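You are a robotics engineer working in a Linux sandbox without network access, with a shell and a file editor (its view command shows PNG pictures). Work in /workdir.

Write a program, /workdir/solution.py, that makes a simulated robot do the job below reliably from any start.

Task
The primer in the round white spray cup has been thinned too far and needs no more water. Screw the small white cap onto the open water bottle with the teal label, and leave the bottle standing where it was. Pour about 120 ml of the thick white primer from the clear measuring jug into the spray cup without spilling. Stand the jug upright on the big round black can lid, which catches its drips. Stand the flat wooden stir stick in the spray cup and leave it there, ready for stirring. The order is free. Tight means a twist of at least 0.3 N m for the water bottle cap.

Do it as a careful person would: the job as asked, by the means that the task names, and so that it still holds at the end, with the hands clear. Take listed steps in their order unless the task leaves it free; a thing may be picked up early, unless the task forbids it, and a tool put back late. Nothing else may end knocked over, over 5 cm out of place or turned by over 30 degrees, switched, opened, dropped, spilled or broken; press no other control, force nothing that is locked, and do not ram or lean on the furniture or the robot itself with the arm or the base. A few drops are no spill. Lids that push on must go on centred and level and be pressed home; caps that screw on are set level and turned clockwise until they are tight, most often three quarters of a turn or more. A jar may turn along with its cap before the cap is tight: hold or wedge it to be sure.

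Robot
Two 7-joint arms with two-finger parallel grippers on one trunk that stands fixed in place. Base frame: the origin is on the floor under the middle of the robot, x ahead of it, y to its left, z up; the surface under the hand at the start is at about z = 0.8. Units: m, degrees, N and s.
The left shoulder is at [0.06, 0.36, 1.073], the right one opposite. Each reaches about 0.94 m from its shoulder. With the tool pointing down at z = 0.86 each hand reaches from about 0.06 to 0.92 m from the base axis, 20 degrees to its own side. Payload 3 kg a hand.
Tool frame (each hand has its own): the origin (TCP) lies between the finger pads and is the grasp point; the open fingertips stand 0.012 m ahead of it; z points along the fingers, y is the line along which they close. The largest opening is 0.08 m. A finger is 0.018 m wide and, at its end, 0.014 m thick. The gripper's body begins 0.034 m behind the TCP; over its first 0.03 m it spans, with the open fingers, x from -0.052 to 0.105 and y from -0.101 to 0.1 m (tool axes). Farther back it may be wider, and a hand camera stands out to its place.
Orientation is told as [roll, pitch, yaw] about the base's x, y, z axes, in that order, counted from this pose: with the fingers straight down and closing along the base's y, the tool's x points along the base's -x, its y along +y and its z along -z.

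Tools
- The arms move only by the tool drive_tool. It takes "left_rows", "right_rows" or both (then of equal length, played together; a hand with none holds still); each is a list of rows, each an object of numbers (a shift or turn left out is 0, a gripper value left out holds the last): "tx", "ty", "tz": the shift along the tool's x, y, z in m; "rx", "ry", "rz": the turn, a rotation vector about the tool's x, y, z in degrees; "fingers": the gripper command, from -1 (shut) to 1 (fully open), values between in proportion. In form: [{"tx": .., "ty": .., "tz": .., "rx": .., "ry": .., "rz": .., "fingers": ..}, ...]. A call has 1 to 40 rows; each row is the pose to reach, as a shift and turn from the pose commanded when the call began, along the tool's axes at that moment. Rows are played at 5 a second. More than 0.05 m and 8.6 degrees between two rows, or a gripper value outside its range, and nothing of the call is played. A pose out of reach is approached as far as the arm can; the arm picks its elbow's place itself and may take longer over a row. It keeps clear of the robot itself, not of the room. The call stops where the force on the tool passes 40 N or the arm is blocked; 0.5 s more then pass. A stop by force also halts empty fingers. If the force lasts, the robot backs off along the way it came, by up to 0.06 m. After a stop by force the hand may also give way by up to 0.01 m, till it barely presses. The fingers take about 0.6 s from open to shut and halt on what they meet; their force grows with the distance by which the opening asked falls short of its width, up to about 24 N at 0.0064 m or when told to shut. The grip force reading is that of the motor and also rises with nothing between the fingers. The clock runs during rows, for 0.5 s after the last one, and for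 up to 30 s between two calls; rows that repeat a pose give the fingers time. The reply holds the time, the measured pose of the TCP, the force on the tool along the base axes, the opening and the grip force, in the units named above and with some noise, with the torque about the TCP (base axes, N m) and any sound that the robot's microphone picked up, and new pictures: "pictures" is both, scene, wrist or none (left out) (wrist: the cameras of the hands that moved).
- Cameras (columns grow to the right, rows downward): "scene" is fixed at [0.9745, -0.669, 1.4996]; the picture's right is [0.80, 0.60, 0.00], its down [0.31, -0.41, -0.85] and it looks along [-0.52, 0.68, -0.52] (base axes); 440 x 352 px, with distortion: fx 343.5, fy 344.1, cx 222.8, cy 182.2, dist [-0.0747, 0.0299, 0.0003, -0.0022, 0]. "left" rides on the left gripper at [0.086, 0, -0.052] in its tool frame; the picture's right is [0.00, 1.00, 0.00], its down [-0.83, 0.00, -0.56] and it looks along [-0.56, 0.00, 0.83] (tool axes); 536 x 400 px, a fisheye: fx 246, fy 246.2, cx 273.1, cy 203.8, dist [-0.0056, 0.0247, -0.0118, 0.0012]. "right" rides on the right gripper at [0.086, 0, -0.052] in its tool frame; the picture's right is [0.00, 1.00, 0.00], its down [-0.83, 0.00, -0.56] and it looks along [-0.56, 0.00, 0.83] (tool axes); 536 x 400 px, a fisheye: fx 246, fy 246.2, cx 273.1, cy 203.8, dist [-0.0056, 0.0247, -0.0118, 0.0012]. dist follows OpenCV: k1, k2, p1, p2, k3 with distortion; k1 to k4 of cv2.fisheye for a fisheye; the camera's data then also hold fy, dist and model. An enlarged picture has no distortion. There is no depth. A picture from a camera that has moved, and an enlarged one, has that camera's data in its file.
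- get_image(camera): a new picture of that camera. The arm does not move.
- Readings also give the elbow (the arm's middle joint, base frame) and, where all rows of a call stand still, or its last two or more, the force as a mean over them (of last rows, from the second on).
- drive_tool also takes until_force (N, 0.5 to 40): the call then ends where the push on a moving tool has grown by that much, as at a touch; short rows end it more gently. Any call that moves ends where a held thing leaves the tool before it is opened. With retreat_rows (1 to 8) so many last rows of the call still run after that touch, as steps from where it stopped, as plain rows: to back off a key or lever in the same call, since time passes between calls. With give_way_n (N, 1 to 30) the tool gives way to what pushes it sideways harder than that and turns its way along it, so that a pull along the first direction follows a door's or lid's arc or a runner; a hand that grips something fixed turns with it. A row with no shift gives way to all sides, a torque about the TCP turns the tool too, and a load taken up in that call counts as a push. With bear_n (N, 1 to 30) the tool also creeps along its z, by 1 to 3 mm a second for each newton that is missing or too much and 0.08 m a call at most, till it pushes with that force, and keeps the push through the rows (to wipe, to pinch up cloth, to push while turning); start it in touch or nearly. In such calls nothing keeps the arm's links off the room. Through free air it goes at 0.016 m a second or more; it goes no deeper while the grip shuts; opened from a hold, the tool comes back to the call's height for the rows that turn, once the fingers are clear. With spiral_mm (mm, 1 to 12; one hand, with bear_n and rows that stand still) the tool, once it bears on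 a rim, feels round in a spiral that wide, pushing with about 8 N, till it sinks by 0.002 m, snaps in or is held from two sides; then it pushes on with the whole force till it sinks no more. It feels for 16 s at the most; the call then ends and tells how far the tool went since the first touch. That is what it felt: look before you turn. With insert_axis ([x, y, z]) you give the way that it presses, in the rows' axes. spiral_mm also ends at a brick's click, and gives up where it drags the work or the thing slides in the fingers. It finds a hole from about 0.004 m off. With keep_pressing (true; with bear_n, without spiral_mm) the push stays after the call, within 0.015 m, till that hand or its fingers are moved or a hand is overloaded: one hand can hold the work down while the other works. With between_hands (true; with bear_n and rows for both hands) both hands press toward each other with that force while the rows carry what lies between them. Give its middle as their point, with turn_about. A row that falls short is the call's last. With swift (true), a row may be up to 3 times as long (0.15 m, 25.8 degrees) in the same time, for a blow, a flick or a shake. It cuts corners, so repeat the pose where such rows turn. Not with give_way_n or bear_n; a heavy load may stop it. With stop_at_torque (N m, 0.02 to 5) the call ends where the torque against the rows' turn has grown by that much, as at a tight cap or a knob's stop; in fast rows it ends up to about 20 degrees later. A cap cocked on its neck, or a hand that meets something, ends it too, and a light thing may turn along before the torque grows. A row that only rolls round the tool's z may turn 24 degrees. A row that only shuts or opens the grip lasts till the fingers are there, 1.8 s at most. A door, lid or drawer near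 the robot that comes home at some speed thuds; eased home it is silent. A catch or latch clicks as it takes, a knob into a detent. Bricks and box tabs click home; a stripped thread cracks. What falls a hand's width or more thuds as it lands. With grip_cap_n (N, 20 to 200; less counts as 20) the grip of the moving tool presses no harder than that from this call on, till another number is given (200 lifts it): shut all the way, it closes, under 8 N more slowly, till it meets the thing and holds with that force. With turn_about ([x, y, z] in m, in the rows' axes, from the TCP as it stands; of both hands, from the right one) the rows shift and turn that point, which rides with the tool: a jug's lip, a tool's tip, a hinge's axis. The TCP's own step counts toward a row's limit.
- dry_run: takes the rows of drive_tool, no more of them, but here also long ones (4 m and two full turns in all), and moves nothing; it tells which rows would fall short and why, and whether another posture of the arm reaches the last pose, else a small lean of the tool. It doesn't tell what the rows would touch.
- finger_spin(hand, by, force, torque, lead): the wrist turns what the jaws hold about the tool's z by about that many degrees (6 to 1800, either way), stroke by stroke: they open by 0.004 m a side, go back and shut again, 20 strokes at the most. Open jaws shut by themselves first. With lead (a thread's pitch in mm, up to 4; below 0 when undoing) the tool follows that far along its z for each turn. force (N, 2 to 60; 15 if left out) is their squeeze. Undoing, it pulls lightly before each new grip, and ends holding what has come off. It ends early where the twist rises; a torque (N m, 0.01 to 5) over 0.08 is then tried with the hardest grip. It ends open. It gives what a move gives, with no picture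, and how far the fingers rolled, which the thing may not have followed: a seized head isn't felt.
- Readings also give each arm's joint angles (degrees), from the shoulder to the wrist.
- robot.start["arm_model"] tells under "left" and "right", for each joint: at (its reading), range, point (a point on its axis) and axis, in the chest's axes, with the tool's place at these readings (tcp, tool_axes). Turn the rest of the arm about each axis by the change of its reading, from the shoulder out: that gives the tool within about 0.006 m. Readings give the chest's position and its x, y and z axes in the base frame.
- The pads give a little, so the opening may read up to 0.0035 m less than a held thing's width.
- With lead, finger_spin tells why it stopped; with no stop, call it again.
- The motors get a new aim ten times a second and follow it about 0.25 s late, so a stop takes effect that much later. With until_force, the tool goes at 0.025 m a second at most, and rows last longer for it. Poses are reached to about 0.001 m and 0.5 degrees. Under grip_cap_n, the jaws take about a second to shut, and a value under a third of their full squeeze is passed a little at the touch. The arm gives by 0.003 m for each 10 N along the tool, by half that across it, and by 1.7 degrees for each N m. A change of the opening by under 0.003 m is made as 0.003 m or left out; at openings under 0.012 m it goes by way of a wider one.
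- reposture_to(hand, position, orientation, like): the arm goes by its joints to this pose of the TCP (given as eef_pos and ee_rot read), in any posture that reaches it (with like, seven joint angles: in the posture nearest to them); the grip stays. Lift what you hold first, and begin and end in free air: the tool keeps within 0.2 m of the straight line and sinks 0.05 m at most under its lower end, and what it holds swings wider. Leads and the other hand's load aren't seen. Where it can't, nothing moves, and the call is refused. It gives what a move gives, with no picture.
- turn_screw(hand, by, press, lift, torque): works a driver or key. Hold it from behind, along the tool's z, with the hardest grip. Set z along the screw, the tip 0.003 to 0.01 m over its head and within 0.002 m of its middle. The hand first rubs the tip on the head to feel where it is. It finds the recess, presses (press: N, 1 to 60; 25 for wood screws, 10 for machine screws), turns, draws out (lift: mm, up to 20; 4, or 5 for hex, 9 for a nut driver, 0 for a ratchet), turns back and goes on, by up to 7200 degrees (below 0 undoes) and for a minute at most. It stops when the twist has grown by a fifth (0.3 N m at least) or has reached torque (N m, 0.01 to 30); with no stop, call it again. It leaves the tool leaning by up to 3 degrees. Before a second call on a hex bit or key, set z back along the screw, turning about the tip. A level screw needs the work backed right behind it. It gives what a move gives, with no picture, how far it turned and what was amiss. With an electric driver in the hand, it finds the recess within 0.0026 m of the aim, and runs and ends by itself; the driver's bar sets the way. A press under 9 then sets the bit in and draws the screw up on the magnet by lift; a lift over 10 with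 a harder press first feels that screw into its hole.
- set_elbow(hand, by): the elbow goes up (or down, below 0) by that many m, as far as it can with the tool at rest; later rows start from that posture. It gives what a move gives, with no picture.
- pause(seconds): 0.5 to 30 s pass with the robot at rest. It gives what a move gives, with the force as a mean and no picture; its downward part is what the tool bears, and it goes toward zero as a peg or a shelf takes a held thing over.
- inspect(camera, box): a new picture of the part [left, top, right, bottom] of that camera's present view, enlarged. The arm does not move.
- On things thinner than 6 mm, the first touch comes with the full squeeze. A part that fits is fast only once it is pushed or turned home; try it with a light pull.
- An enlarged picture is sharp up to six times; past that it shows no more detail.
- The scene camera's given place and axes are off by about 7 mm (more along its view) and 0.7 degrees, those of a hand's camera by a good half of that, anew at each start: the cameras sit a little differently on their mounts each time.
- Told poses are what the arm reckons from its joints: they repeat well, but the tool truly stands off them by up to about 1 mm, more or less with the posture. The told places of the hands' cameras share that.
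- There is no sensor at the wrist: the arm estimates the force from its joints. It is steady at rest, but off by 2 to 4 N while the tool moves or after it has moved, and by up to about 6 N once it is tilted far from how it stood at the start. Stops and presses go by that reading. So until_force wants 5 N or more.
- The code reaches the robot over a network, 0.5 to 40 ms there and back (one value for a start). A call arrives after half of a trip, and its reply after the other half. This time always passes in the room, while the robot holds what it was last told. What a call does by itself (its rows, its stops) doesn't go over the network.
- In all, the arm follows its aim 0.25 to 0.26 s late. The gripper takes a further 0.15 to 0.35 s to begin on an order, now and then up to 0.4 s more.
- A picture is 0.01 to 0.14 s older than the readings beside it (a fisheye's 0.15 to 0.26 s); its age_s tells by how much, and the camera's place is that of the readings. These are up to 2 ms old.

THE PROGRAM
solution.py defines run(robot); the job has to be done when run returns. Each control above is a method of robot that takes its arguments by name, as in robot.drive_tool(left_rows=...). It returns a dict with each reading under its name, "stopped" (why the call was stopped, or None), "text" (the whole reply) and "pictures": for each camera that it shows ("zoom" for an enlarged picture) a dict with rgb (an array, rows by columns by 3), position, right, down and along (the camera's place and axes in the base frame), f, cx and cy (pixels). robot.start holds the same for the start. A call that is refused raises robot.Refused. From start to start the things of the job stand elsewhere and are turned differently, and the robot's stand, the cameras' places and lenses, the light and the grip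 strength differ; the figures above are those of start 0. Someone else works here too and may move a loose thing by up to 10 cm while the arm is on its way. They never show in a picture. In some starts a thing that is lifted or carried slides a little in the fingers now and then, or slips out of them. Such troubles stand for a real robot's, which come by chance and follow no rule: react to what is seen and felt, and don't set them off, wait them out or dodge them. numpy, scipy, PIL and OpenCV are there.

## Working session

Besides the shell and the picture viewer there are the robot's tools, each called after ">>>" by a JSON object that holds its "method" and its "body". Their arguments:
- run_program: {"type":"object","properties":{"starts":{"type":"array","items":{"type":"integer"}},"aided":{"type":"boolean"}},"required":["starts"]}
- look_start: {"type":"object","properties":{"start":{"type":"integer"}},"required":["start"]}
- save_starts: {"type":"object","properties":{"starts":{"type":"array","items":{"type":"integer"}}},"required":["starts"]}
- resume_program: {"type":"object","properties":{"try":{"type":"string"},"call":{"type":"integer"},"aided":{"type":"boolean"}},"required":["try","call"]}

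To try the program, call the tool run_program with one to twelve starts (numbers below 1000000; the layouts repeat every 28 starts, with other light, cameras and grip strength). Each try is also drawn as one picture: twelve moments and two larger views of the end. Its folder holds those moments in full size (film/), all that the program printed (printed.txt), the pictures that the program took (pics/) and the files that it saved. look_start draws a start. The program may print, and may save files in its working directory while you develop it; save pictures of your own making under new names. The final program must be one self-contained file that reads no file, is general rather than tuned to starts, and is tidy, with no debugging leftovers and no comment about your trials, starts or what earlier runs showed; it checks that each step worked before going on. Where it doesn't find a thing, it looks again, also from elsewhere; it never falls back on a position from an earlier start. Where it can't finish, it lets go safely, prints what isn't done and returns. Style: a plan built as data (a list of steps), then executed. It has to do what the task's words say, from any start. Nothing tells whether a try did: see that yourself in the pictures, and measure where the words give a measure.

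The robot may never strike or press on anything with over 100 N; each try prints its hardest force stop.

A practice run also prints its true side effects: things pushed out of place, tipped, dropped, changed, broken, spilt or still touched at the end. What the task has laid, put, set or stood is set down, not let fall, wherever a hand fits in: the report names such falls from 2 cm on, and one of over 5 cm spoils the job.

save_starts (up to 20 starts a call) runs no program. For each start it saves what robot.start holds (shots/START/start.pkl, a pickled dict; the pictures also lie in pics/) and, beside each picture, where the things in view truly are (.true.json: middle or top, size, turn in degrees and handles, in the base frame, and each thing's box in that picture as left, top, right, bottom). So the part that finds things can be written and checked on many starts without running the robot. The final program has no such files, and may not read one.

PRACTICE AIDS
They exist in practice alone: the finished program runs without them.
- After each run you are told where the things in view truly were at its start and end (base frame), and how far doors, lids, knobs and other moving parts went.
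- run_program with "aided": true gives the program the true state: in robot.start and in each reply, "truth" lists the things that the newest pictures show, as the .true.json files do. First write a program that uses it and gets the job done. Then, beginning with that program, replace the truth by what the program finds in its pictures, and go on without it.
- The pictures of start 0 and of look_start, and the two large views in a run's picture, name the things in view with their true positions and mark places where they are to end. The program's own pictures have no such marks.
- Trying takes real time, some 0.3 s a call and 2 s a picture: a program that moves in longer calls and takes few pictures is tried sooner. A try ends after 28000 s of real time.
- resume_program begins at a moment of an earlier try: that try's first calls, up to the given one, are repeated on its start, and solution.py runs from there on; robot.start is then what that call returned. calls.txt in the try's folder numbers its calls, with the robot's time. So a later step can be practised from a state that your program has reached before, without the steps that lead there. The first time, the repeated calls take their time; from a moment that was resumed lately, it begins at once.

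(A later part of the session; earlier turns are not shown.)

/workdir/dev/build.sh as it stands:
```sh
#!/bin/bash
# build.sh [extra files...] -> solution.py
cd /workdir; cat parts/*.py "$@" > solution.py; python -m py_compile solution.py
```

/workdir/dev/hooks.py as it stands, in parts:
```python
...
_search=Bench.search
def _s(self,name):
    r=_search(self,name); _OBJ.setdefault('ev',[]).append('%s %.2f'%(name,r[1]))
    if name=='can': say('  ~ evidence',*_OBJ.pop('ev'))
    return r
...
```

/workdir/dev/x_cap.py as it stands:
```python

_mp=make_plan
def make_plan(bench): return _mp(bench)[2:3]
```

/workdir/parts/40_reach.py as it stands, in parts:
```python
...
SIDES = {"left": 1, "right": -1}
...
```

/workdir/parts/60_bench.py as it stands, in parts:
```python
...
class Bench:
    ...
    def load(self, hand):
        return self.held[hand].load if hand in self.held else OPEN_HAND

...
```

```bash
cd /workdir; cat parts/80_stick.py parts/90_run.py parts/10_geometry.py; ls runs | tail -20; ls runs/020_start120; ls shots/8
```

```text
# ----------------------------------------------------------------------------- standing the stick

STICK_LEAN = 3.0                                 # degrees; at twice that its tip slides across the cup's floor
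PINCH = 0.011 * Z                                # where the fingertips hold the stick's edges
STICK_HAND = hand_points(0.044)


def stick_in_cup(cup, way, side, grip):
    """The tool's poses with the stick on the cup's floor: in the middle, and pushed against the rim.

    The fingers point along the azimuth `way`; `side` is 1 for the far rim and -1 for the near one.
    The stick is held a little past upright, so that it is the rim that tips it to its lean.
    """
    pinch = grip @ PINCH
    middle = Pose(at(cup.p, CUP_FLOOR + pinch[0]), turn(Z, way) @ turn(Y, -90 - side)) @ Pose(-pinch) @ grip
    out = RIM_REST + (CUP_FLOOR + pinch[0] - CUP_TOP) * math.tan(math.radians(STICK_LEAN))
    return middle, middle + side * out * heading(way)


class Stick:
    """Takes the stick by its edges, turns it upright and stands it on the cup's floor, paddle down."""

    def __init__(self, bench):
        self.bench, self.rig = bench, bench.rig
        self.hand = self.grip = self.way = self.side = None
        self.empty_cup, self.standing = None, False

    def is_standing(self):
        return self.standing

    def watch_cup(self, cup):
        self.bench.park(*SIDES)
        return self.bench.watch(nearest_hand(cup.p), cup.p + 0.17 * Z)

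    def examine_stick(self):
        """See whether the stick stands in the cup; if not, find exactly where it lies."""
        bench = self.bench
        if "stood stick" in bench.things:
            cup = bench.things["stood stick"]
            self.standing = spot_stood_stick(self.empty_cup, self.watch_cup(cup), cup) > 0.3
            if self.standing:
                return
        bench.need("stick")
        stick = bench.things["stick"]
        middle = stick @ (STICK_LENGTH / 2 * X)
        hand = nearest_hand(middle)
        bench.park(OTHER[hand])
        bench.hover(hand, middle, 1.14, -28)
        found, share = fit_stick([self.rig.zoom(hand, middle, 0.17)], stick)
        expect(share > 0.6, "the stick is not where it was")
        bench.things["stick"] = found
        bench.things.pop("stood stick", None)

    def way_over_cup(self, hand, start, grip, middle):
        load = np.concatenate([OPEN_HAND, grip.inverse() @ STICK_OUTLINE])
        return self.bench.way_to(hand, middle + 0.14 * Z, load, start)

    def grips(self, *places):
        """The ways to pinch the lying stick at these distances from its tip, each with its cost and hand."""
        things = self.bench.things
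        for hand, along, yaw in itertools.product(SIDES, places, (180, 0)):
            grip = Pose((along, 0, FINGERTIP), tool_axes(yaw))
            gap = clearance(things, things["stick"] @ grip @ STICK_HAND, ["stick"])
            yield strain(hand, things["stick"] @ grip) + crowding(gap, 0.004, 0.025), hand, grip

    def plan(self):
        bench = self.bench
        bench.examine_cup()
        bench.need("stick")
        stick, cup, options = bench.things["stick"], bench.things["cup"], []
        self.empty_cup = self.watch_cup(cup)
        for cost, hand, grip in self.grips(0.205, 0.242, 0.285):
            for way, side in itertools.product(azimuth(cup.p - shoulder(hand)) + np.arange(-90, 91, 15), (1, -1)):
                middle, tool = stick_in_cup(cup, way, side, grip)
                total = cost + 5 * (grip.p[0] - 0.205) + strain(hand, middle, tool, middle + 0.22 * Z) + 0.2 * (side < 0)
                if total < math.inf:
                    gap = min(clearance(bench.things, pose @ STICK_HAND) for pose in (middle, tool, tool @ Pose(-0.06 * Z)))
                    options.append((total + crowding(gap, 0.012, 0.03), hand, grip, way, side))

        def way_of(hand, grip, way, side):
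            middle, tool = stick_in_cup(cup, way, side, grip)
            return bench.way_to(hand, stick @ grip) + self.way_over_cup(hand, stick @ grip, grip, middle) + [middle, tool]

        try:
            self.hand, self.grip, self.way, self.side = bench.choose(options, way_of, "stand the stick")
        except Trouble:
            self.shift_stick()
            raise

    def shift_stick(self):
        """Take the stick by any part that is free, and lay it where its grip end has more room."""
        bench, stick = self.bench, self.bench.things["stick"]
        options = [(cost - 8 * grip.p[0], hand, grip) for cost, hand, grip in self.grips(*np.linspace(0.02, 0.2, 10))]
        self.hand, self.grip = bench.choose(options, lambda hand, grip: bench.way_to(hand, stick @ grip), "the stick")
        self.take_stick()
        bench.put_down(self.hand, lambda shift: 2 * bench.hemmed_in(stick @ (0.22 * X) + shift))

    def take_stick(self):
        bench, rig, hand = self.bench, self.rig, self.hand
        grasp = bench.things["stick"] @ self.grip
        rig.move(hand, bench.way_to(hand, grasp + 0.03 * Z), opening=0.044)
        bench.confirm("stick", rig.look(hand))
        bench.take(hand, "stick", grasp, (0.018, 0.031), STICK_OUTLINE)

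    def stand_stick(self):
        bench, rig, hand = self.bench, self.rig, self.hand
        cup = bench.things["cup"]
        middle, _ = stick_in_cup(cup, self.way, self.side, self.grip)
        rig.move(hand, self.way_over_cup(hand, rig.tool(hand), self.grip, middle), pace=0.8)
        bench.confirm("cup", bench.watch(OTHER[hand], cup.p + 0.06 * Z))
        seen, share = fit_held_stick(rig.look(hand), self.grip.inverse())
        middle, tool = stick_in_cup(cup, self.way, self.side, seen.inverse() if share > 0.5 else self.grip)
        rig.move(hand, [middle + 0.135 * Z, middle + 0.014 * Z], pace=0.3, until_force=8)
        rig.move(hand, [tool + 0.01 * Z], pace=0.1)
        expect(bench.carries(hand), "the stick has slipped out of the fingers")
        bench.lower(hand, tool, 0.012)
        bench.release(hand)
        bench.things["stood stick"] = cup


# ----------------------------------------------------------------------------- the plan

Step = namedtuple("Step", "title look is_done actions")
ATTEMPTS = 5


def make_plan(bench):
    primer, cap, stick = Primer(bench), Cap(bench), Stick(bench)
    return [
        Step("pour about 120 ml of primer into the spray cup", primer.examine_jug, primer.is_poured,
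             [primer.plan_pour, primer.take_jug, primer.tip_jug, primer.stand_jug]),
        Step("stand the jug on the can lid", primer.examine_jug, primer.is_on_lid,
             [primer.plan_carry, primer.take_jug, primer.stand_jug]),
        Step("screw the cap onto the water bottle", cap.examine_bottle, cap.is_tight,
             [cap.take_cap, cap.hold_bottle, cap.seat_cap, cap.tighten]),
        Step("stand the stir stick in the spray cup", stick.examine_stick, stick.is_standing,
             [stick.plan, stick.take_stick, stick.stand_stick]),
    ]


def carry_out(step, bench):
    """Look and act in turn until the step is seen to be done; after trouble, clear the hands and survey afresh."""
    for attempts_left in range(ATTEMPTS, -1, -1):
        try:
            step.look()
            if step.is_done():
                return True
            for action in step.actions if attempts_left else ():
                action()
        except Trouble as trouble:
            print(f"{step.title}: {trouble}")
            bench.clear_hands()
            bench.survey()
    return False


def run(robot):
    bench = Bench(robot)
    plan, done = make_plan(bench), []
    try:
        for step in plan:
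            if carry_out(step, bench):
                done.append(step)
        bench.clear_hands()
    except Trouble as trouble:
        print(f"giving up: {trouble}")
    for step in plan:
        print(f"{'done' if step in done else 'NOT DONE'}: {step.title}")
import contextlib
import heapq
import itertools
import math
from collections import namedtuple

import cv2
import numpy as np
from scipy import ndimage, optimize
from scipy.spatial.transform import Rotation

# ----------------------------------------------------------------------------- geometry

X, Y, Z = np.eye(3)
DOWN = np.diag([-1.0, 1.0, -1.0])       # the tool's axes with the fingers straight down
BENCH = 0.80


class Trouble(Exception):
    """A step did not work out; the message says what was seen or felt."""


def expect(condition, otherwise):
    if not condition:
        raise Trouble(otherwise)


def unit(v):
    v = np.asarray(v, float)
    return v / np.linalg.norm(v, axis=-1, keepdims=True)


def turn(axis, degrees):
    return Rotation.from_rotvec(unit(axis) * math.radians(degrees)).as_matrix()


def heading(degrees):
    """Level unit vectors for one or many azimuths."""
    a = np.radians(degrees)
    return np.stack([np.cos(a), np.sin(a), np.zeros_like(a)], -1)


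def azimuth(v):
    return math.degrees(math.atan2(v[1], v[0]))


def wrap(degrees):
    return (degrees + 180.0) % 360.0 - 180.0


def at(place, z):
    return np.array([place[0], place[1], z], float)


def apart(a, b):
    """The level distance between two places."""
    return math.hypot(a[0] - b[0], a[1] - b[1])


class Pose:
    """A rigid frame: its origin p and its axes as the columns of R."""

    def __init__(self, p=(0, 0, 0), R=np.eye(3)):
        self.p, self.R = np.asarray(p, float), np.asarray(R, float)

    def __matmul__(self, other):
        if isinstance(other, Pose):
            return Pose(self.p + self.R @ other.p, self.R @ other.R)
        return np.asarray(other, float) @ self.R.T + self.p

    def __add__(self, shift):
        return Pose(self.p + shift, self.R)

    def inverse(self):
        return Pose(-self.R.T @ self.p, self.R.T)

    def nudged(self, step):
        """This frame after a shift (m) and a turn (rad) along its own axes."""
        return self @ Pose(step[:3], Rotation.from_rotvec(step[3:]).as_matrix())

    def turn_to(self, other):
        """The rotation vector (degrees, own axes) that leads to the other frame."""
        return Rotation.from_matrix(self.R.T @ other.R).as_rotvec(degrees=True)

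    def gap(self, other):
        """Distance (m) and angle (degrees) to the other frame."""
        return np.linalg.norm(other.p - self.p), np.linalg.norm(self.turn_to(other))

    def toward(self, other, share):
        part = Rotation.from_rotvec(self.turn_to(other) * share, degrees=True).as_matrix()
        return Pose(self.p + (other.p - self.p) * share, self.R @ part)


def tool_axes(yaw, lean=0.0):
    """Fingers down, leaning `lean` degrees toward the azimuth `yaw`, with the camera behind them."""
    return turn(Z, yaw) @ turn(Y, -lean) @ DOWN

018_start105
018_start93
018_start96
019_start102
019_start92
019_start95
019_start96
020_start112
020_start113
020_start114
020_start115
020_start116
020_start117
020_start118
020_start119
020_start120
020_start121
020_start122
020_start123
021_start120
calls.txt
film
film.png
log.pkl
log.txt
pics
printed.txt
solution.py
pics
start.pkl
```

>>> {"method": "save_starts", "body": {"starts": [120]}}

```text
shots/120: start.pkl, pics/000_scene.true.json, pics/000_right.true.json, pics/000_left.true.json
```

```bash
cd /workdir; cat runs/021_start120/printed.txt | tail -20; sed -n 98,110p runs/020_start120/calls.txt | cut -c1-200; cat parts/40_reach.py
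```

```text
  File "solution.py", line 1816, in _keep
    _OBJ['bench']=self; _init(self,robot)
                        ~~~~~^^^^^^^^^^^^
  File "solution.py", line 968, in __init__
    self.rig = Rig(robot)
               ~~~^^^^^^^
  File "solution.py", line 835, in __init__
    self.lens = {hand: View(robot.start["pictures"][hand], self.tool(hand)) for hand in SIDES}
                            ~~~~~~~~~~~~~~~~~~~~~~~^^^^^^
KeyError: 'left'

Traceback (most recent call last):
  File "solution.py", line 1827, in run
    _pk.dump(dict(log=_LOG,views=_VIEWS,mount=_OBJ['bench'].rig.mount),open('log.pkl','wb'))
                                              ^^^^^^^^^^^^^^^^^
AttributeError: 'Bench' object has no attribute 'rig'
98 238.2 s drive_tool
99 242.3 s drive_tool
100 244.5 s drive_tool
101 247.9 s drive_tool
102 251.3 s drive_tool
103 257.4 s drive_tool
104 259.2 s reposture_to
105 266.8 s dry_run
106 270.9 s drive_tool
107 271.0 s inspect
108 271.1 s dry_run
109 273.7 s drive_tool
110 273.7 s inspect


# ----------------------------------------------------------------------------- reach and clearance

SIDES = {"left": 1, "right": -1}
OTHER = {"left": "right", "right": "left"}
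WRIST = np.array([0, 0, -0.207])                 # the wrist's middle on the tool's axis
CAMERA = np.array([0.086, 0, -0.052])

# Things as upright cylinders: (offset along the thing's x, radius, height).
BULK = {
    "cup": [(0, 0.068, 0.075), (0, 0.06, 0.092), (0, 0.052, 0.106), (0, 0.042, 0.12)],
    "bottle": [(0, 0.031, 0.145), (0, 0.028, 0.165), (0, 0.022, 0.18), (0, 0.016, 0.203)],
    "jug": [(0, 0.06, 0.145), (0.052, 0.02, 0.145), (-0.072, 0.012, 0.139), (-0.09, 0.012, 0.137)],
    "can": [(0, 0.09, 0.19)],
    "lid": [(0, 0.084, 0.009)],
    "cap": [(0, 0.015, 0.01)],
    "stick": [(x, 0.015, 0.004) for x in np.linspace(0.014, 0.291, 16)],
    "stood stick": [(0, 0.1, 0.31)],
}


def shoulder(hand):
    return np.array([0.06, 0.36 * SIDES[hand], 1.073])


def spare_reach(hand, tool):
    """How much farther the arm could stretch than this pose asks."""
    way = shoulder(hand) - tool @ WRIST
    along = way @ tool.R[:, 2]
    return 0.719 - math.hypot(along, np.linalg.norm(way - along * tool.R[:, 2]) - 0.088)


def wrist_roll(hand, tool):
    """The tool's yaw, counted on within the last joint's travel, and how far it is from that travel's middle."""
    z = tool.R[:, 2]
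    upright = turn(np.cross(z, -Z) + 1e-9 * X, math.degrees(math.acos(np.clip(-z[2], -1, 1))))
    middle = azimuth(tool.p - shoulder(hand)) - 45 * SIDES[hand]
    off = wrap(azimuth(-(upright @ tool.R[:, 0])) - middle)
    return middle + off, off


def box_points(*ranges, spacing=0.011):
    """Points over the faces of a box."""
    axes = [np.linspace(low, high, 1 + math.ceil(abs(high - low) / spacing)) for low, high in ranges]
    return np.array([p for p in itertools.product(*axes) if any(v in r for v, r in zip(p, ranges))])


def tube_points(radius, low, high, spacing=0.02):
    return circle(np.linspace(low, high, 1 + math.ceil((high - low) / spacing))[:, None] * Z, radius, 20).reshape(-1, 3)


HAND_BODY = np.concatenate([
    box_points((-0.02, 0.02), (-0.102, 0.102), (-0.103, -0.034), spacing=0.014),
    box_points((-0.053, -0.03), (-0.016, 0.016), (-0.078, -0.04)),
    box_points((0.075, 0.108), (-0.013, 0.013), (-0.085, -0.048)),
    box_points((0.02, 0.075), (-0.013, 0.013), (-0.11, -0.08), spacing=0.02),
    box_points((-0.03, 0.03), (-0.104, 0.104), (-0.148, -0.106), spacing=0.025),
    tube_points(0.048, -0.28, -0.105)])
JUG_BODY = np.concatenate([circle(h * Z, bore(h) + 0.002, 28) for h in np.linspace(0, JUG_TOP, 9)]
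                          + [box_points((-0.101, -0.087), (-0.011, 0.011), (0.035, 0.138)), [(SPOUT_TIP, 0, JUG_TOP)]])


def finger_points(opening):
    half = opening / 2
    finger = np.concatenate([box_points((-0.009, 0.009), (half, half + 0.014), (-0.008, 0.012)),
                             box_points((-0.011, 0.011), (half + 0.006, half + 0.027), (-0.034, -0.01))])
    return np.concatenate([finger, finger * (1, -1, 1)])


def hand_points(opening):
    return np.concatenate([HAND_BODY, finger_points(opening)])


def front(name, pose):
    """The least x that a thing reaches to."""
    return min((pose @ (offset * X))[0] - radius for offset, radius, _ in BULK[name])


def clearance(things, points, but=()):
    """The least gap between points (or balls, with a radius each) and the things not named in `but`."""
    least = 1.0
    for name, pose in things.items():
        if name not in but:
            offset, radius, height = np.transpose(BULK[name])
            axes = pose @ (offset[:, None] * X)
            out = np.hypot(points[:, :1] - axes[:, 0], points[:, 1:2] - axes[:, 1]) - radius
            up = points[:, 2:3] - axes[:, 2] - height
            gaps = np.where((out > 0) & (up > 0), np.hypot(out, up), np.maximum(out, up))
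            least = min(least, (gaps - points[:, 3:].sum(1, keepdims=True)).min())
    return least


HAND_BALLS = np.array([(0, y, -0.068, 0.042) for y in (-0.07, -0.025, 0.025, 0.07)]
                      + [(0.09, 0, -0.066, 0.028), (-0.04, 0, -0.06, 0.026), (0, 0, -0.13, 0.05),
                         (0, -0.065, -0.127, 0.04), (0, 0.065, -0.127, 0.04)])


class Arm:
    """An arm's joints, which follow the tool with the least motion, as the robot's do."""

    def __init__(self, hand, model, chest):
        self.inward, self.zero = -SIDES[hand], np.radians(model["at"])
        self.low, self.high = np.radians(model["range"]).T
        self.points, self.axes = chest @ model["point"], unit(model["axis"]) @ chest.R.T
        self.tool = chest @ Pose(model["tcp"], Rotation.from_matrix(np.transpose(model["tool_axes"])).as_matrix())

    def frames(self, joints):
        """A point on each joint's axis, those axes, and the tool."""
        turns = Rotation.from_rotvec(self.axes * (joints - self.zero)[:, None]).as_matrix()
        p, R, points, axes = np.zeros(3), np.eye(3), np.empty((7, 3)), np.empty((7, 3))
        for k in range(7):
            points[k], axes[k], R = p + R @ self.points[k], R @ self.axes[k], R @ turns[k]
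            p = points[k] - R @ self.points[k]
        return points, axes, Pose(p, R) @ self.tool

    def track(self, joints, goal):
        """The joints after a short step of the tool to `goal`, or None where they cannot follow."""
        for _ in range(8):
            points, axes, tool = self.frames(joints)
            miss = np.concatenate([goal.p - tool.p, 0.5 * np.cross(tool.R.T, goal.R.T).sum(0)])
            if np.abs(miss).max() < 0.0015:
                return joints
            slope = np.hstack([np.cross(axes, tool.p - points), axes]).T
            for _ in range(2):
                step = slope.T @ np.linalg.solve(slope @ slope.T + 1e-4 * np.eye(6), miss)
                stuck = ((joints >= self.high) & (step > 0)) | ((joints <= self.low) & (step < 0))
                if not stuck.any():
                    break
                slope[:, stuck] = 0
            joints = np.clip(joints + step * min(1.0, 0.3 / np.abs(step).max()), self.low, self.high)
        return None

    def balls(self, joints):
        """The arm's links and then its hand as balls (x, y, z, radius)."""
        points, axes, tool = self.frames(joints)
        elbow, wrist, side = points[3], points[4], self.inward * axes[5]       # the forearm bulges on its inner side
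        fore = axes[4] * np.sign(axes[4] @ (elbow - wrist))
        links = [(*points[1], 0.09)] + [(*(points[1] + (points[2] - points[1]) * share), 0.07) for share in (0.3, 0.6, 0.9)]
        links += [(*(elbow + aside * axes[3]), 0.062) for aside in (-0.05, 0.05)]
        links += [(*(wrist + back * fore + aside * side), radius) for back, aside, radius in
                  ((0.33, 0, 0.06), (0.24, 0, 0.06), (0.17, 0.045, 0.055), (0.085, 0.08, 0.04), (0, 0.095, 0.052),
                   (0, 0.05, 0.052), (0, 0, 0.055))]
        links += [(*(tool @ (depth * Z)), 0.05) for depth in (-0.19, -0.24)]
        return np.vstack([links, np.column_stack([tool @ HAND_BALLS[:, :3], HAND_BALLS[:, 3]])])


def sweep(hand, start, goal, stride=0.16, swing=25):
    """Poses from start to goal that turn the way the wrist can; a plain yaw keeps what is held level."""
    yaw = wrist_roll(hand, goal)[0] - wrist_roll(hand, start)[0]
    rest = Pose(goal.p, turn(Z, -yaw) @ goal.R)
    shift, angle = start.gap(rest)
    count = 1 + int(max(shift / stride, (abs(yaw) + angle) / swing))
    steps = [(share, start.toward(rest, share)) for share in np.arange(1, count + 1) / count]
    return [Pose(pose.p, turn(Z, yaw * share) @ pose.R) for share, pose in steps]


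def paced(start, waypoints, pace=1.0):
    """The way through the waypoints in steps that fit a row; a lower pace makes them shorter."""
    steps = []
    for here, there in zip([start, *waypoints], waypoints):
        shift, angle = here.gap(there)
        count = math.ceil(max(shift / 0.042, angle / 7.5) / pace - 0.01)
        steps += [here.toward(there, (k + 1) / count) for k in range(count)]
    return steps


def still_ahead(here, steps):
    """The steps of a way from the nearest one on."""
    return steps[np.argmin([np.dot(here.gap(step), (1, 0.005)) for step in steps]):]


def raised(pose, points, floor):
    """The pose, lifted if need be so that all these points of the tool are above the floor."""
    return pose + max(0.0, floor - (pose @ points)[:, 2].min()) * Z


def rest_pose(hand):
    return Pose((0.34, 0.54 * SIDES[hand], 1.24), DOWN)
```

```bash
cd /workdir; python - <<'E'
import pickle, numpy as np
s=pickle.load(open('shots/120/start.pkl','rb'))
def plain(x):
    if isinstance(x,dict): return {k:plain(v) for k,v in x.items()}
    if isinstance(x,np.ndarray): return x.tolist()
    return x
am=plain(s['arm_model'])
open('dev/x_resume120.py','w').write('''
_AM=%r
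_run2=run
def run(robot):
    if 'pictures' not in robot.start or 'left' not in robot.start['pictures']:
        pics={h:robot.get_image(camera=h)['pictures'][h] for h in SIDES}
        robot.start['pictures']=pics
        robot.start.setdefault('arm_model',_AM)
    _run2(robot)
'''%am)
E
dev/build.sh dev/hooks.py dev/x_cap.py dev/x_resume120.py; sed -n 1,60p parts/20_view.py
```

```text
# ----------------------------------------------------------------------------- pictures

class View:
    """A picture with its camera; `mount` corrects the told place of a hand's camera."""

    def __init__(self, picture, tool=None, opening=0.08, mount=np.zeros(6)):
        self.rgb = np.asarray(picture["rgb"], np.float32)
        axes = np.column_stack([picture[k] for k in ("right", "down", "along")])
        self.told = Pose(picture["position"], Rotation.from_matrix(axes).as_matrix())
        self.pose = self.told.nudged(mount)
        self.focal = np.array([picture["f"], picture.get("fy", picture["f"])])
        self.centre = np.array([picture["cx"], picture["cy"]]) - 0.5      # counted from the first pixel's middle
        self.model, self.dist = picture.get("model"), picture.get("dist")
        self.tool, self.opening = tool, opening
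        self.clear = self._clear_pixels()
        self.pale = blur(self.rgb[..., 1:].mean(-1), 0.8)      # green and blue set white off from wood best
        self._tones = {}

    def project(self, points):
        x, y, z = np.moveaxis((np.asarray(points, float) - self.pose.p) @ self.pose.R, -1, 0)
        k = self.dist
        if self.model == "fisheye":
            r = np.hypot(x, y) + 1e-12
            t = np.minimum(np.arctan2(r, z), 1.5)
            gain = t * np.polyval([k[3], k[2], k[1], k[0], 1], t * t) / r
            a, b = x * gain, y * gain
        else:
            z = np.maximum(z, 1e-4)
            a, b = x / z, y / z
            if self.model == "radial":
                r2 = np.minimum(a * a + b * b, 1.5)
                gain = np.polyval([k[4], k[1], k[0], 1], r2)
                a, b = (a * gain + 2 * k[2] * a * b + k[3] * (r2 + 2 * a * a),
                        b * gain + 2 * k[3] * a * b + k[2] * (r2 + 2 * b * b))
        return np.stack([a, b], -1) * self.focal + self.centre

    def _clear_pixels(self):
        """1 where neither the hand's own parts nor the rim of the lens are in the way."""
        height, width = self.rgb.shape[:2]
        clear = np.zeros((height, width), np.uint8)
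        clear[2:-2, 2:-2] = 1
        if self.model == "fisheye":
            v, u = np.mgrid[:height, :width]
            clear[np.hypot(u - self.centre[0], v - self.centre[1]) > 0.485 * width] = 0
        if self.tool is None:
            return clear
        half = self.opening / 2
        boxes = [((-0.03, 0.022), (y, y + 0.02), (-0.06, -0.033)) for y in np.arange(-0.1, 0.09, 0.02)]
        for side in (-1, 1):
            boxes.append(((-0.011, 0.011), (side * (half - 0.002), side * (half + 0.016)), (-0.014, 0.014)))
            boxes.append(((-0.013, 0.013), (side * (half + 0.002), side * (half + 0.028)), (-0.034, -0.008)))
        for box in boxes:
            corners = self.project(self.tool @ np.array(list(itertools.product(*box))))
            cv2.fillConvexPoly(clear, cv2.convexHull(np.clip(corners, -9000, 9000).astype(np.int32)), 0)
        return clear

    def read(self, image, pixels):
        """Values of an image of this view's size at these pixels; 0 outside."""
        flat = np.clip(pixels, -9, 9000).reshape(-1, 2).astype(np.float32)
```

>>> {"method": "resume_program", "body": {"try": "020_start120", "call": 104, "aided": true}}

```text
start 120: the program ran to its end; ended at 277 s after 7 calls; force stops 0; side effects: water bottle/cap tipped; picture: runs/023_start120/film.png
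truly, at the start (base frame, m): water bottle middle [0.403, 0.022, 0.899], turned -32.0 degrees; measuring jug middle [0.338, 0.196, 0.872], turned -11.0 degrees; spray cup middle [0.623, -0.135, 0.86], turned -152.0 degrees; primer can lid middle [0.43, 0.38, 0.804], turned -90.0 degrees; stir stick middle [0.278, -0.052, 0.802], turned 84.0 degrees; water bottle cap middle [0.42, -0.15, 0.805], turned -90.0 degrees
truly, at the end (base frame, m): water bottle middle [0.404, 0.022, 0.899], turned -31.0 degrees; measuring jug middle [0.442, 0.371, 0.881], turned -53.0 degrees; spray cup middle [0.623, -0.135, 0.86], turned -152.0 degrees; primer can lid middle [0.429, 0.379, 0.804], turned -90.0 degrees; stir stick middle [0.278, -0.052, 0.802], turned 84.0 degrees
Traceback (most recent call last):
  File "solution.py", line 1822, in run
    try: _run(robot)
         ~~~~^^^^^^^
  File "solution.py", line 1743, in run
    if carry_out(step, bench):
       ~~~~~~~~~^^^^^^^^^^^^^
  File "solution.py", line 1726, in carry_out
    step.look()
    ~~~~~~~~~^^
  File "solution.py", line 1805, in g
    r=f(self,*a,**k); o=[]
  File "solution.py", line 1430, in examine_bottle
    self.bench.need("bottle")
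    ~~~~~~~~~~~~~~~^^^^^^^^^^
  File "solution.py", line 1118, in need
    self.survey()
    ~~~~~~~~~~~^^
  File "solution.py", line 1805, in g
    r=f(self,*a,**k); o=[]
  File "solution.py", line 1088, in survey
    self.note_things()
    ~~~~~~~~~~~~~~~~^^
  File "solution.py", line 1095, in note_things
    pose = self.search(name, known.get(name))
TypeError: _s() takes 2 positional arguments but 3 were given

calls 5 clock 277.3 real 36
```

```bash
cd /workdir; sed -i 's/^def _s(self,name):/def _s(self,name,last):/; s/r=_search(self,name); _OBJ.setdefault(.ev.,\[\]).append(.%s %.2f.%(name,r\[1\]))/r=_search(self,name,last); _OBJ.setdefault("ev",[]).append("%s %s"%(name,"ok" if r else "NONE"))/' dev/hooks.py; grep -n -A4 "^def _s" dev/hooks.py; dev/build.sh dev/hooks.py dev/x_cap.py dev/x_resume120.py; ls runs | tail -4
```

```text
15:def _stack():
16-    f=_sys._getframe(2); out=[]
17-    while f is not None:
18-        if isinstance(f.f_locals.get('self'),(Bench,Primer,Cap,Stick)) and len(f.f_code.co_name)>1 and not f.f_code.co_name.startswith(('_','<')): out.append(f.f_code.co_name)
19-        f=f.f_back
--
99:def _s(self,name,last):
100-    r=_search(self,name,last); _OBJ.setdefault("ev",[]).append("%s %s"%(name,"ok" if r else "NONE"))
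101-    if name=='can': say('  ~ evidence',*_OBJ.pop('ev'))
102-    return r
103-Bench.search=_s
020_start122
020_start123
021_start120
023_start120
```

>>> {"method": "resume_program", "body": {"try": "020_start120", "call": 104, "aided": true}}

```text
start 120: the program ran to its end; ended at 545 s after 98 calls; force stops 0; side effects: none; picture: runs/024_start120/film.png
truly, at the start (base frame, m): water bottle middle [0.403, 0.022, 0.899], turned -32.0 degrees; measuring jug middle [0.338, 0.196, 0.872], turned -11.0 degrees; spray cup middle [0.623, -0.135, 0.86], turned -152.0 degrees; primer can lid middle [0.43, 0.38, 0.804], turned -90.0 degrees; stir stick middle [0.278, -0.052, 0.802], turned 84.0 degrees; water bottle cap middle [0.42, -0.15, 0.805], turned -90.0 degrees
truly, at the end (base frame, m): water bottle middle [0.404, 0.023, 0.899], turned -34.0 degrees; measuring jug middle [0.442, 0.371, 0.881], turned -53.0 degrees; spray cup middle [0.623, -0.135, 0.86], turned -152.0 degrees; primer can lid middle [0.429, 0.379, 0.804], turned -90.0 degrees; stir stick middle [0.278, -0.052, 0.802], turned 84.0 degrees
done: screw the cap onto the water bottle
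calls 96 clock 544.9 real 641
```

```bash
cd /workdir; cat dev/show.sh; cut -c1-210 runs/024_start120/log.txt | head -90
```

```text
#!/bin/bash
grep -v "inhand\|^    {" /workdir/runs/$1/log.txt | sed 's/ F \[[^]]*\]//' | grep -v "survey [lr] \|/release\|/park " | cut -c1-165
1 262s examine_bottle/need/survey l [0.46   0.2    1.1392] w 0.0786 F [1.5, 0.2, 2.3] q [-47  -3  63 108  11 106  14]  
2 264s examine_bottle/need/survey l [0.5995 0.2204 1.171 ] w 0.0786 F [-1.0, -0.6, 1.0] q [-46  -2  60 105   2  76  13]  
3 268s examine_bottle/need/survey l [0.5002 0.2498 1.1493] w 0.0786 F [-0.7, -2.2, 0.2] q [-31 -25  39 127  16  74 -80]  
4 271s examine_bottle/need/survey l [0.5501 0.2492 1.1501] w 0.0786 F [-1.7, 0.8, -0.4] q [ -20  -12   30  118    6   73 -157]  
5 277s examine_bottle/need/survey l [0.3397 0.5411 1.2385] w 0.0786 F [-1.1, -0.5, 0.5] q [-65 -44  20 130  14  92 -49]  
  ~ evidence cup ok jug ok lid ok bottle ok stick ok cap NONE can ok
  = survey cup +2.1,-0.8 jug -1.8,+0.6 -127.0deg lid -0.8,+3.7 bottle -0.2,-0.0 stick +0.9,-1.3 -0.3deg can [1.033 0.071] 
7 295s examine_bottle/examine_neck/hover r [0.4698 0.0212 1.046 ] w 0.08 F [-1.6, -0.1, 1.0] q [-17  22  63 106  -7  77  49]  
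  ~ fit_round examine_neck fitted cap 0.48
  ~ fit_neck examine_neck 0.98
  = examine_neck bottle -0.6,+0.9 
  = examine_bottle 
9 299s take_cap/grasp_cap/examine_cap/need/survey/park r [ 0.3414 -0.5407  1.2404] w 0.08 F [-1.2, 0.3, 1.0] q [-39 -40   4 130   3  90 -36]  
10 302s take_cap/grasp_cap/examine_cap/need/survey l [0.3801 0.3    1.1697] w 0.0786 F [-0.2, 0.2, 1.7] q [-62 -39  54 121  19 117 -21]  
11 304s take_cap/grasp_cap/examine_cap/need/survey l [0.5199 0.3212 1.1994] w 0.0786 F [-1.6, 1.1, 0.3] q [-68 -38  55 117  30  88 -20]  
12 308s take_cap/grasp_cap/examine_cap/need/survey l [0.4209 0.3501 1.1791] w 0.0786 F [1.3, -0.1, -0.3] q [-40 -44  30 136  21  84 -99]  
13 311s take_cap/grasp_cap/examine_cap/need/survey l [0.4697 0.3497 1.1805] w 0.0786 F [-1.5, -0.7, 0.3] q [ -22  -29   19  130    9   78 -172]  
14 318s take_cap/grasp_cap/examine_cap/need/survey l [0.3404 0.5406 1.2405] w 0.0786 F [-0.4, -0.2, 0.8] q [-70 -45  24 130  17  93 -52]  
  ~ evidence cup ok jug ok lid ok bottle ok stick ok cap ok can ok
  = survey cup +2.1,-0.8 jug -1.8,+0.6 -127.0deg lid -0.8,+3.7 bottle -0.6,+0.9 stick +2.0,+0.2 -0.4deg cap +0.2,-1.2 can [1.033 0.071] 
16 325s take_cap/grasp_cap/examine_cap/hover r [ 0.4785 -0.296   1.0417] w 0.08 F [-0.4, -1.5, 1.5] q [-41 -13  46 130  10  77   0]  
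  ~ fit_round examine_cap cap 0.90
  = examine_cap cap +1.0,+0.1 
18 328s take_cap/grasp_cap/park r [ 0.3412 -0.5394  1.2402] w 0.08 F [0.0, -0.3, 1.3] q [-46 -40   9 130   6  90 -39]  
  ~ plan cap right lean 0
20 333s take_cap/grasp_cap r [ 0.4156 -0.2949  0.8429] w 0.046 F [0.2, -1.8, -1.0] q [-59  -3  72 163   8  18   5]  
  ~ refit confirm cap 0.81 0.4
22 335s take_cap/grasp_cap/take r [ 0.4132 -0.294   0.8173] w 0.046 F [-1.8, -1.4, 0.3] q [-52  10  54 161 -32  15  34]  
23 337s take_cap/grasp_cap/take r [ 0.4142 -0.2933  0.8127] w 0.046 F [0.3, -0.2, -0.1] q [-50  11  52 161 -35  15  35]  
24 339s take_cap/grasp_cap/take r [ 0.4142 -0.2934  0.8123] w 0.0296 F [0.2, -0.4, 0.9] q [-49  11  51 160 -35  15  36]  
25 340s take_cap/grasp_cap/take r [ 0.414  -0.2939  0.8419] w 0.0296 F [-0.7, -0.1, 1.1] q [-68  -4  82 163  14  19   1]  
  inhand cap [1 0 7] t180
26 347s take_cap/turn_over r [ 0.4597 -0.0009  1.171 ] w 0.0294 F [-3.6, -2.9, -1.4] q [-11 -15  33 141 110  78 -38]  
  inhand cap [2 0 7] t90
  ~ fit_held_cap held_cap [ 3.1  0.2 11.2] 0.55 proud 165.6
28 352s take_cap/turn_over l [0.4572 0.0933 1.1708] w 0.0456 F [-0.5, -3.8, -0.4] q [-64 -47  62 149 120 120  62]  
  inhand cap [2 0 7] t90
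29 357s take_cap/turn_over l [0.4573 0.0129 1.172 ] w 0.0456 F [-0.8, -1.5, -1.2] q [-56 -48  68 145 129 110  66]  
  inhand cap [2 0 7] t90
30 358s take_cap/turn_over l [0.4573 0.013  1.1719] w 0.0294 F [-0.9, -1.0, -1.0] q [-56 -48  68 145 130 109  66]  
  inhand cap [2 0 7] t90
31 360s take_cap/turn_over/release r [ 0.4594 -0.0009  1.1711] w 0.0324 F [-4.6, -1.3, -0.6] q [-11 -15  33 141 110  78 -38]  
  inhand cap [-1  0  7] t90
32 361s take_cap/turn_over/release r [ 0.4594 -0.0009  1.1711] w 0.0364 F [-4.6, -1.4, -0.6] q [-11 -15  33 141 110  78 -38]  
  inhand cap [-1  0  7] t90
33 362s take_cap/turn_over/release r [ 0.4594 -0.0009  1.1711] w 0.0404 F [-4.5, -1.4, -0.7] q [-11 -15  33 141 110  78 -38]  
  inhand cap [-1  0  7] t90
34 364s take_cap/turn_over/release r [ 0.4594 -0.0009  1.1711] w 0.0544 F [-4.6, -1.4, -0.6] q [-11 -15  33 141 110  78 -38]  
  inhand cap [-1  0  7] t90
35 366s take_cap/turn_over/release r [ 0.459  -0.0607  1.171 ] w 0.0544 F [-4.7, -1.9, -1.6] q [-16 -19  29 145 104  86 -38]  
  inhand cap [-1  0  7] t90
36 369s take_cap/turn_over/park r [ 0.3409 -0.5404  1.2388] w 0.0544 F [-0.1, 0.8, 0.9] q [-45 -40   8 130   6  90 -39]  
  inhand cap [-1 -1  7] t90
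38 378s take_cap/shift_cap/put_down l [ 0.4159 -0.0929  1.0968] w 0.0294 F [1.0, 0.1, 2.8] q [-92 -66  87  67  68 141  -1]  
  inhand cap [-1  0  6] t40
39 386s take_cap/shift_cap/put_down l [ 0.3826 -0.1785  0.9118] w 0.0294 F [-1.0, -1.2, 0.3] q [-58 -79  91 104  80  86 -87]  
  inhand cap [-1  0  7] t2
40 388s take_cap/shift_cap/put_down l [ 0.3827 -0.1772  0.8323] w 0.0294 F [-0.2, -0.5, 0.7] q [-58 -84  98 104  86  80 -88]  
  inhand cap [-1  1  7] t2
41 392s take_cap/shift_cap/put_down/lower l [ 0.3827 -0.1774  0.813 ] w 0.0294 F [-0.5, 0.3, 0.8] q [-60 -82 102 103  84  77 -88]  
  inhand cap [-1  0  7] t2
42 393s take_cap/shift_cap/put_down/release l [ 0.3828 -0.1775  0.813 ] w 0.0324 F [-0.5, 0.3, 0.8] q [-60 -82 102 103  84  77 -88]  
  inhand cap [-2  0  8] t0
43 394s take_cap/shift_cap/put_down/release l [ 0.3827 -0.1775  0.813 ] w 0.0364 F [-0.6, 0.3, 0.8] q [-60 -82 102 103  84  77 -88]  
  inhand cap [-2  0  8] t0
44 396s take_cap/shift_cap/put_down/release l [ 0.3828 -0.1775  0.813 ] w 0.0404 F [-0.5, 0.3, 0.8] q [-60 -82 102 103  84  77 -88]  
  inhand cap [-2  0  8] t0
45 397s take_cap/shift_cap/put_down/release l [ 0.3828 -0.1775  0.813 ] w 0.0544 F [-0.5, 0.3, 0.8] q [-60 -82 102 103  84  77 -88]  
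  inhand cap [-2  0  8] t0
46 399s take_cap/shift_cap/put_down/release l [ 0.3826 -0.1777  0.8731] w 0.0544 F [-0.1, 0.3, 1.0] q [-58 -78  97 104  79  80 -88]  
47 405s take_cap/shift_cap/park l [0.3409 0.5399 1.2389] w 0.0544 F [-1.6, 0.3, 0.3] q [-87 -52  33 129  25  97 -62]  
49 408s take_cap/grasp_cap/examine_cap/hover r [ 0.4498 -0.1784  1.0432] w 0.0544 F [-1.1, -1.4, 1.1] q [-39 -17  58 130  19  78   9]  
  ~ fit_round examine_cap cap 0.92
  = examine_cap cap +0.5,+0.9 
51 412s take_cap/grasp_cap/park r [ 0.3396 -0.5411  1.2397] w 0.0544 F [-0.7, 1.4, 0.0] q [-46 -40   8 130   6  90 -39]  
  ~ plan cap right lean 0
53 416s take_cap/grasp_cap r [ 0.3827 -0.1782  0.8431] w 0.0464 F [-1.0, -0.2, 0.9] q [-57 -23  98 158  52  30  -7]  
  ~ refit confirm cap 0.85 0.4
55 418s take_cap/grasp_cap/take r [ 0.3829 -0.1781  0.8164] w 0.0464 F [-1.3, -0.4, 1.5] q [-70 -24 112 156  58  26 -11]  
56 420s take_cap/grasp_cap/take r [ 0.3826 -0.1781  0.8129] w 0.0464 F [-2.1, -0.1, 1.1] q [-72 -24 114 156  60  26 -12]  
57 421s take_cap/grasp_cap/take r [ 0.3825 -0.1781  0.8129] w 0.0296 F [-1.8, -0.5, 1.4] q [-72 -24 114 156  59  26 -12]  
58 423s take_cap/grasp_cap/take r [ 0.3829 -0.1782  0.8431] w 0.0296 F [0.1, 0.7, -0.5] q [-58 -22  98 158  50  29  -6]  
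  inhand cap [1 0 8] t0
59 427s hold_bottle/park r [ 0.4377 -0.5403  1.2408] w 0.0296 F [-0.4, -1.0, 0.6] q [-48 -26  18 119   8  86 -33]  
  inhand cap [1 0 8] t0
61 434s hold_bottle l [0.3657 0.0758 0.9068] w 0.08 F [-2.9, -1.9, 1.1] q [ -29   -8   68  169  162   65 -168]  
  inhand cap [1 0 8] t0
63 438s hold_bottle/examine_neck/hover r [0.4704 0.0238 1.0498] w 0.0292 F [-1.7, -0.5, 0.4] q [-20  25  68 105 -10  77  52]  
  inhand cap [1 0 8] t18
  ~ fit_round examine_neck fitted cap 0.46
```

View /workdir/runs/024_start120/film.png

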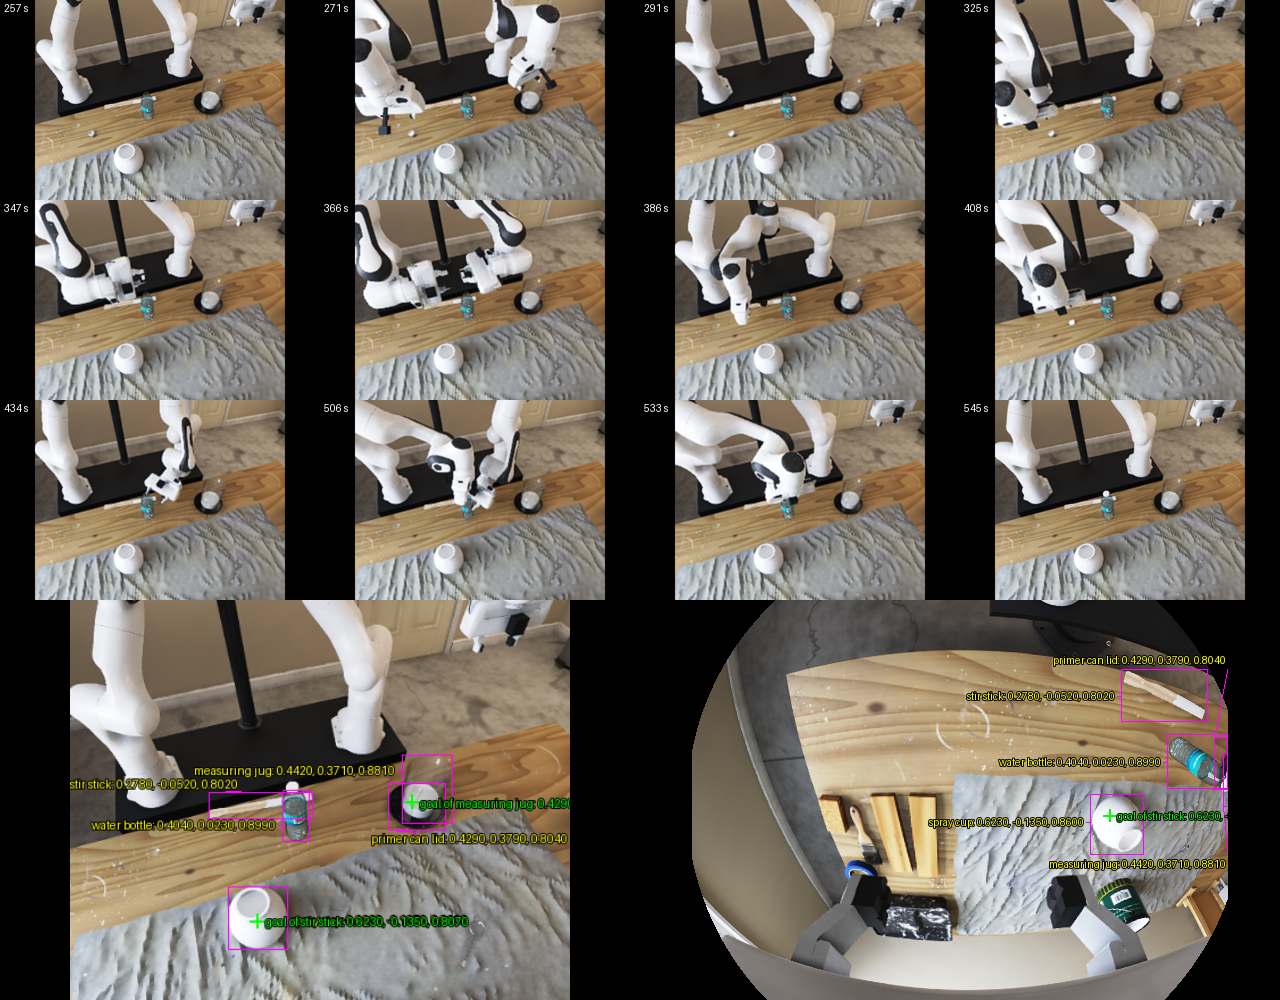

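```bash
cd /workdir; dev/build.sh dev/hooks.py; rm -rf dev/parts_v025; cp -r parts dev/parts_v025
```

```text
(no output)
```

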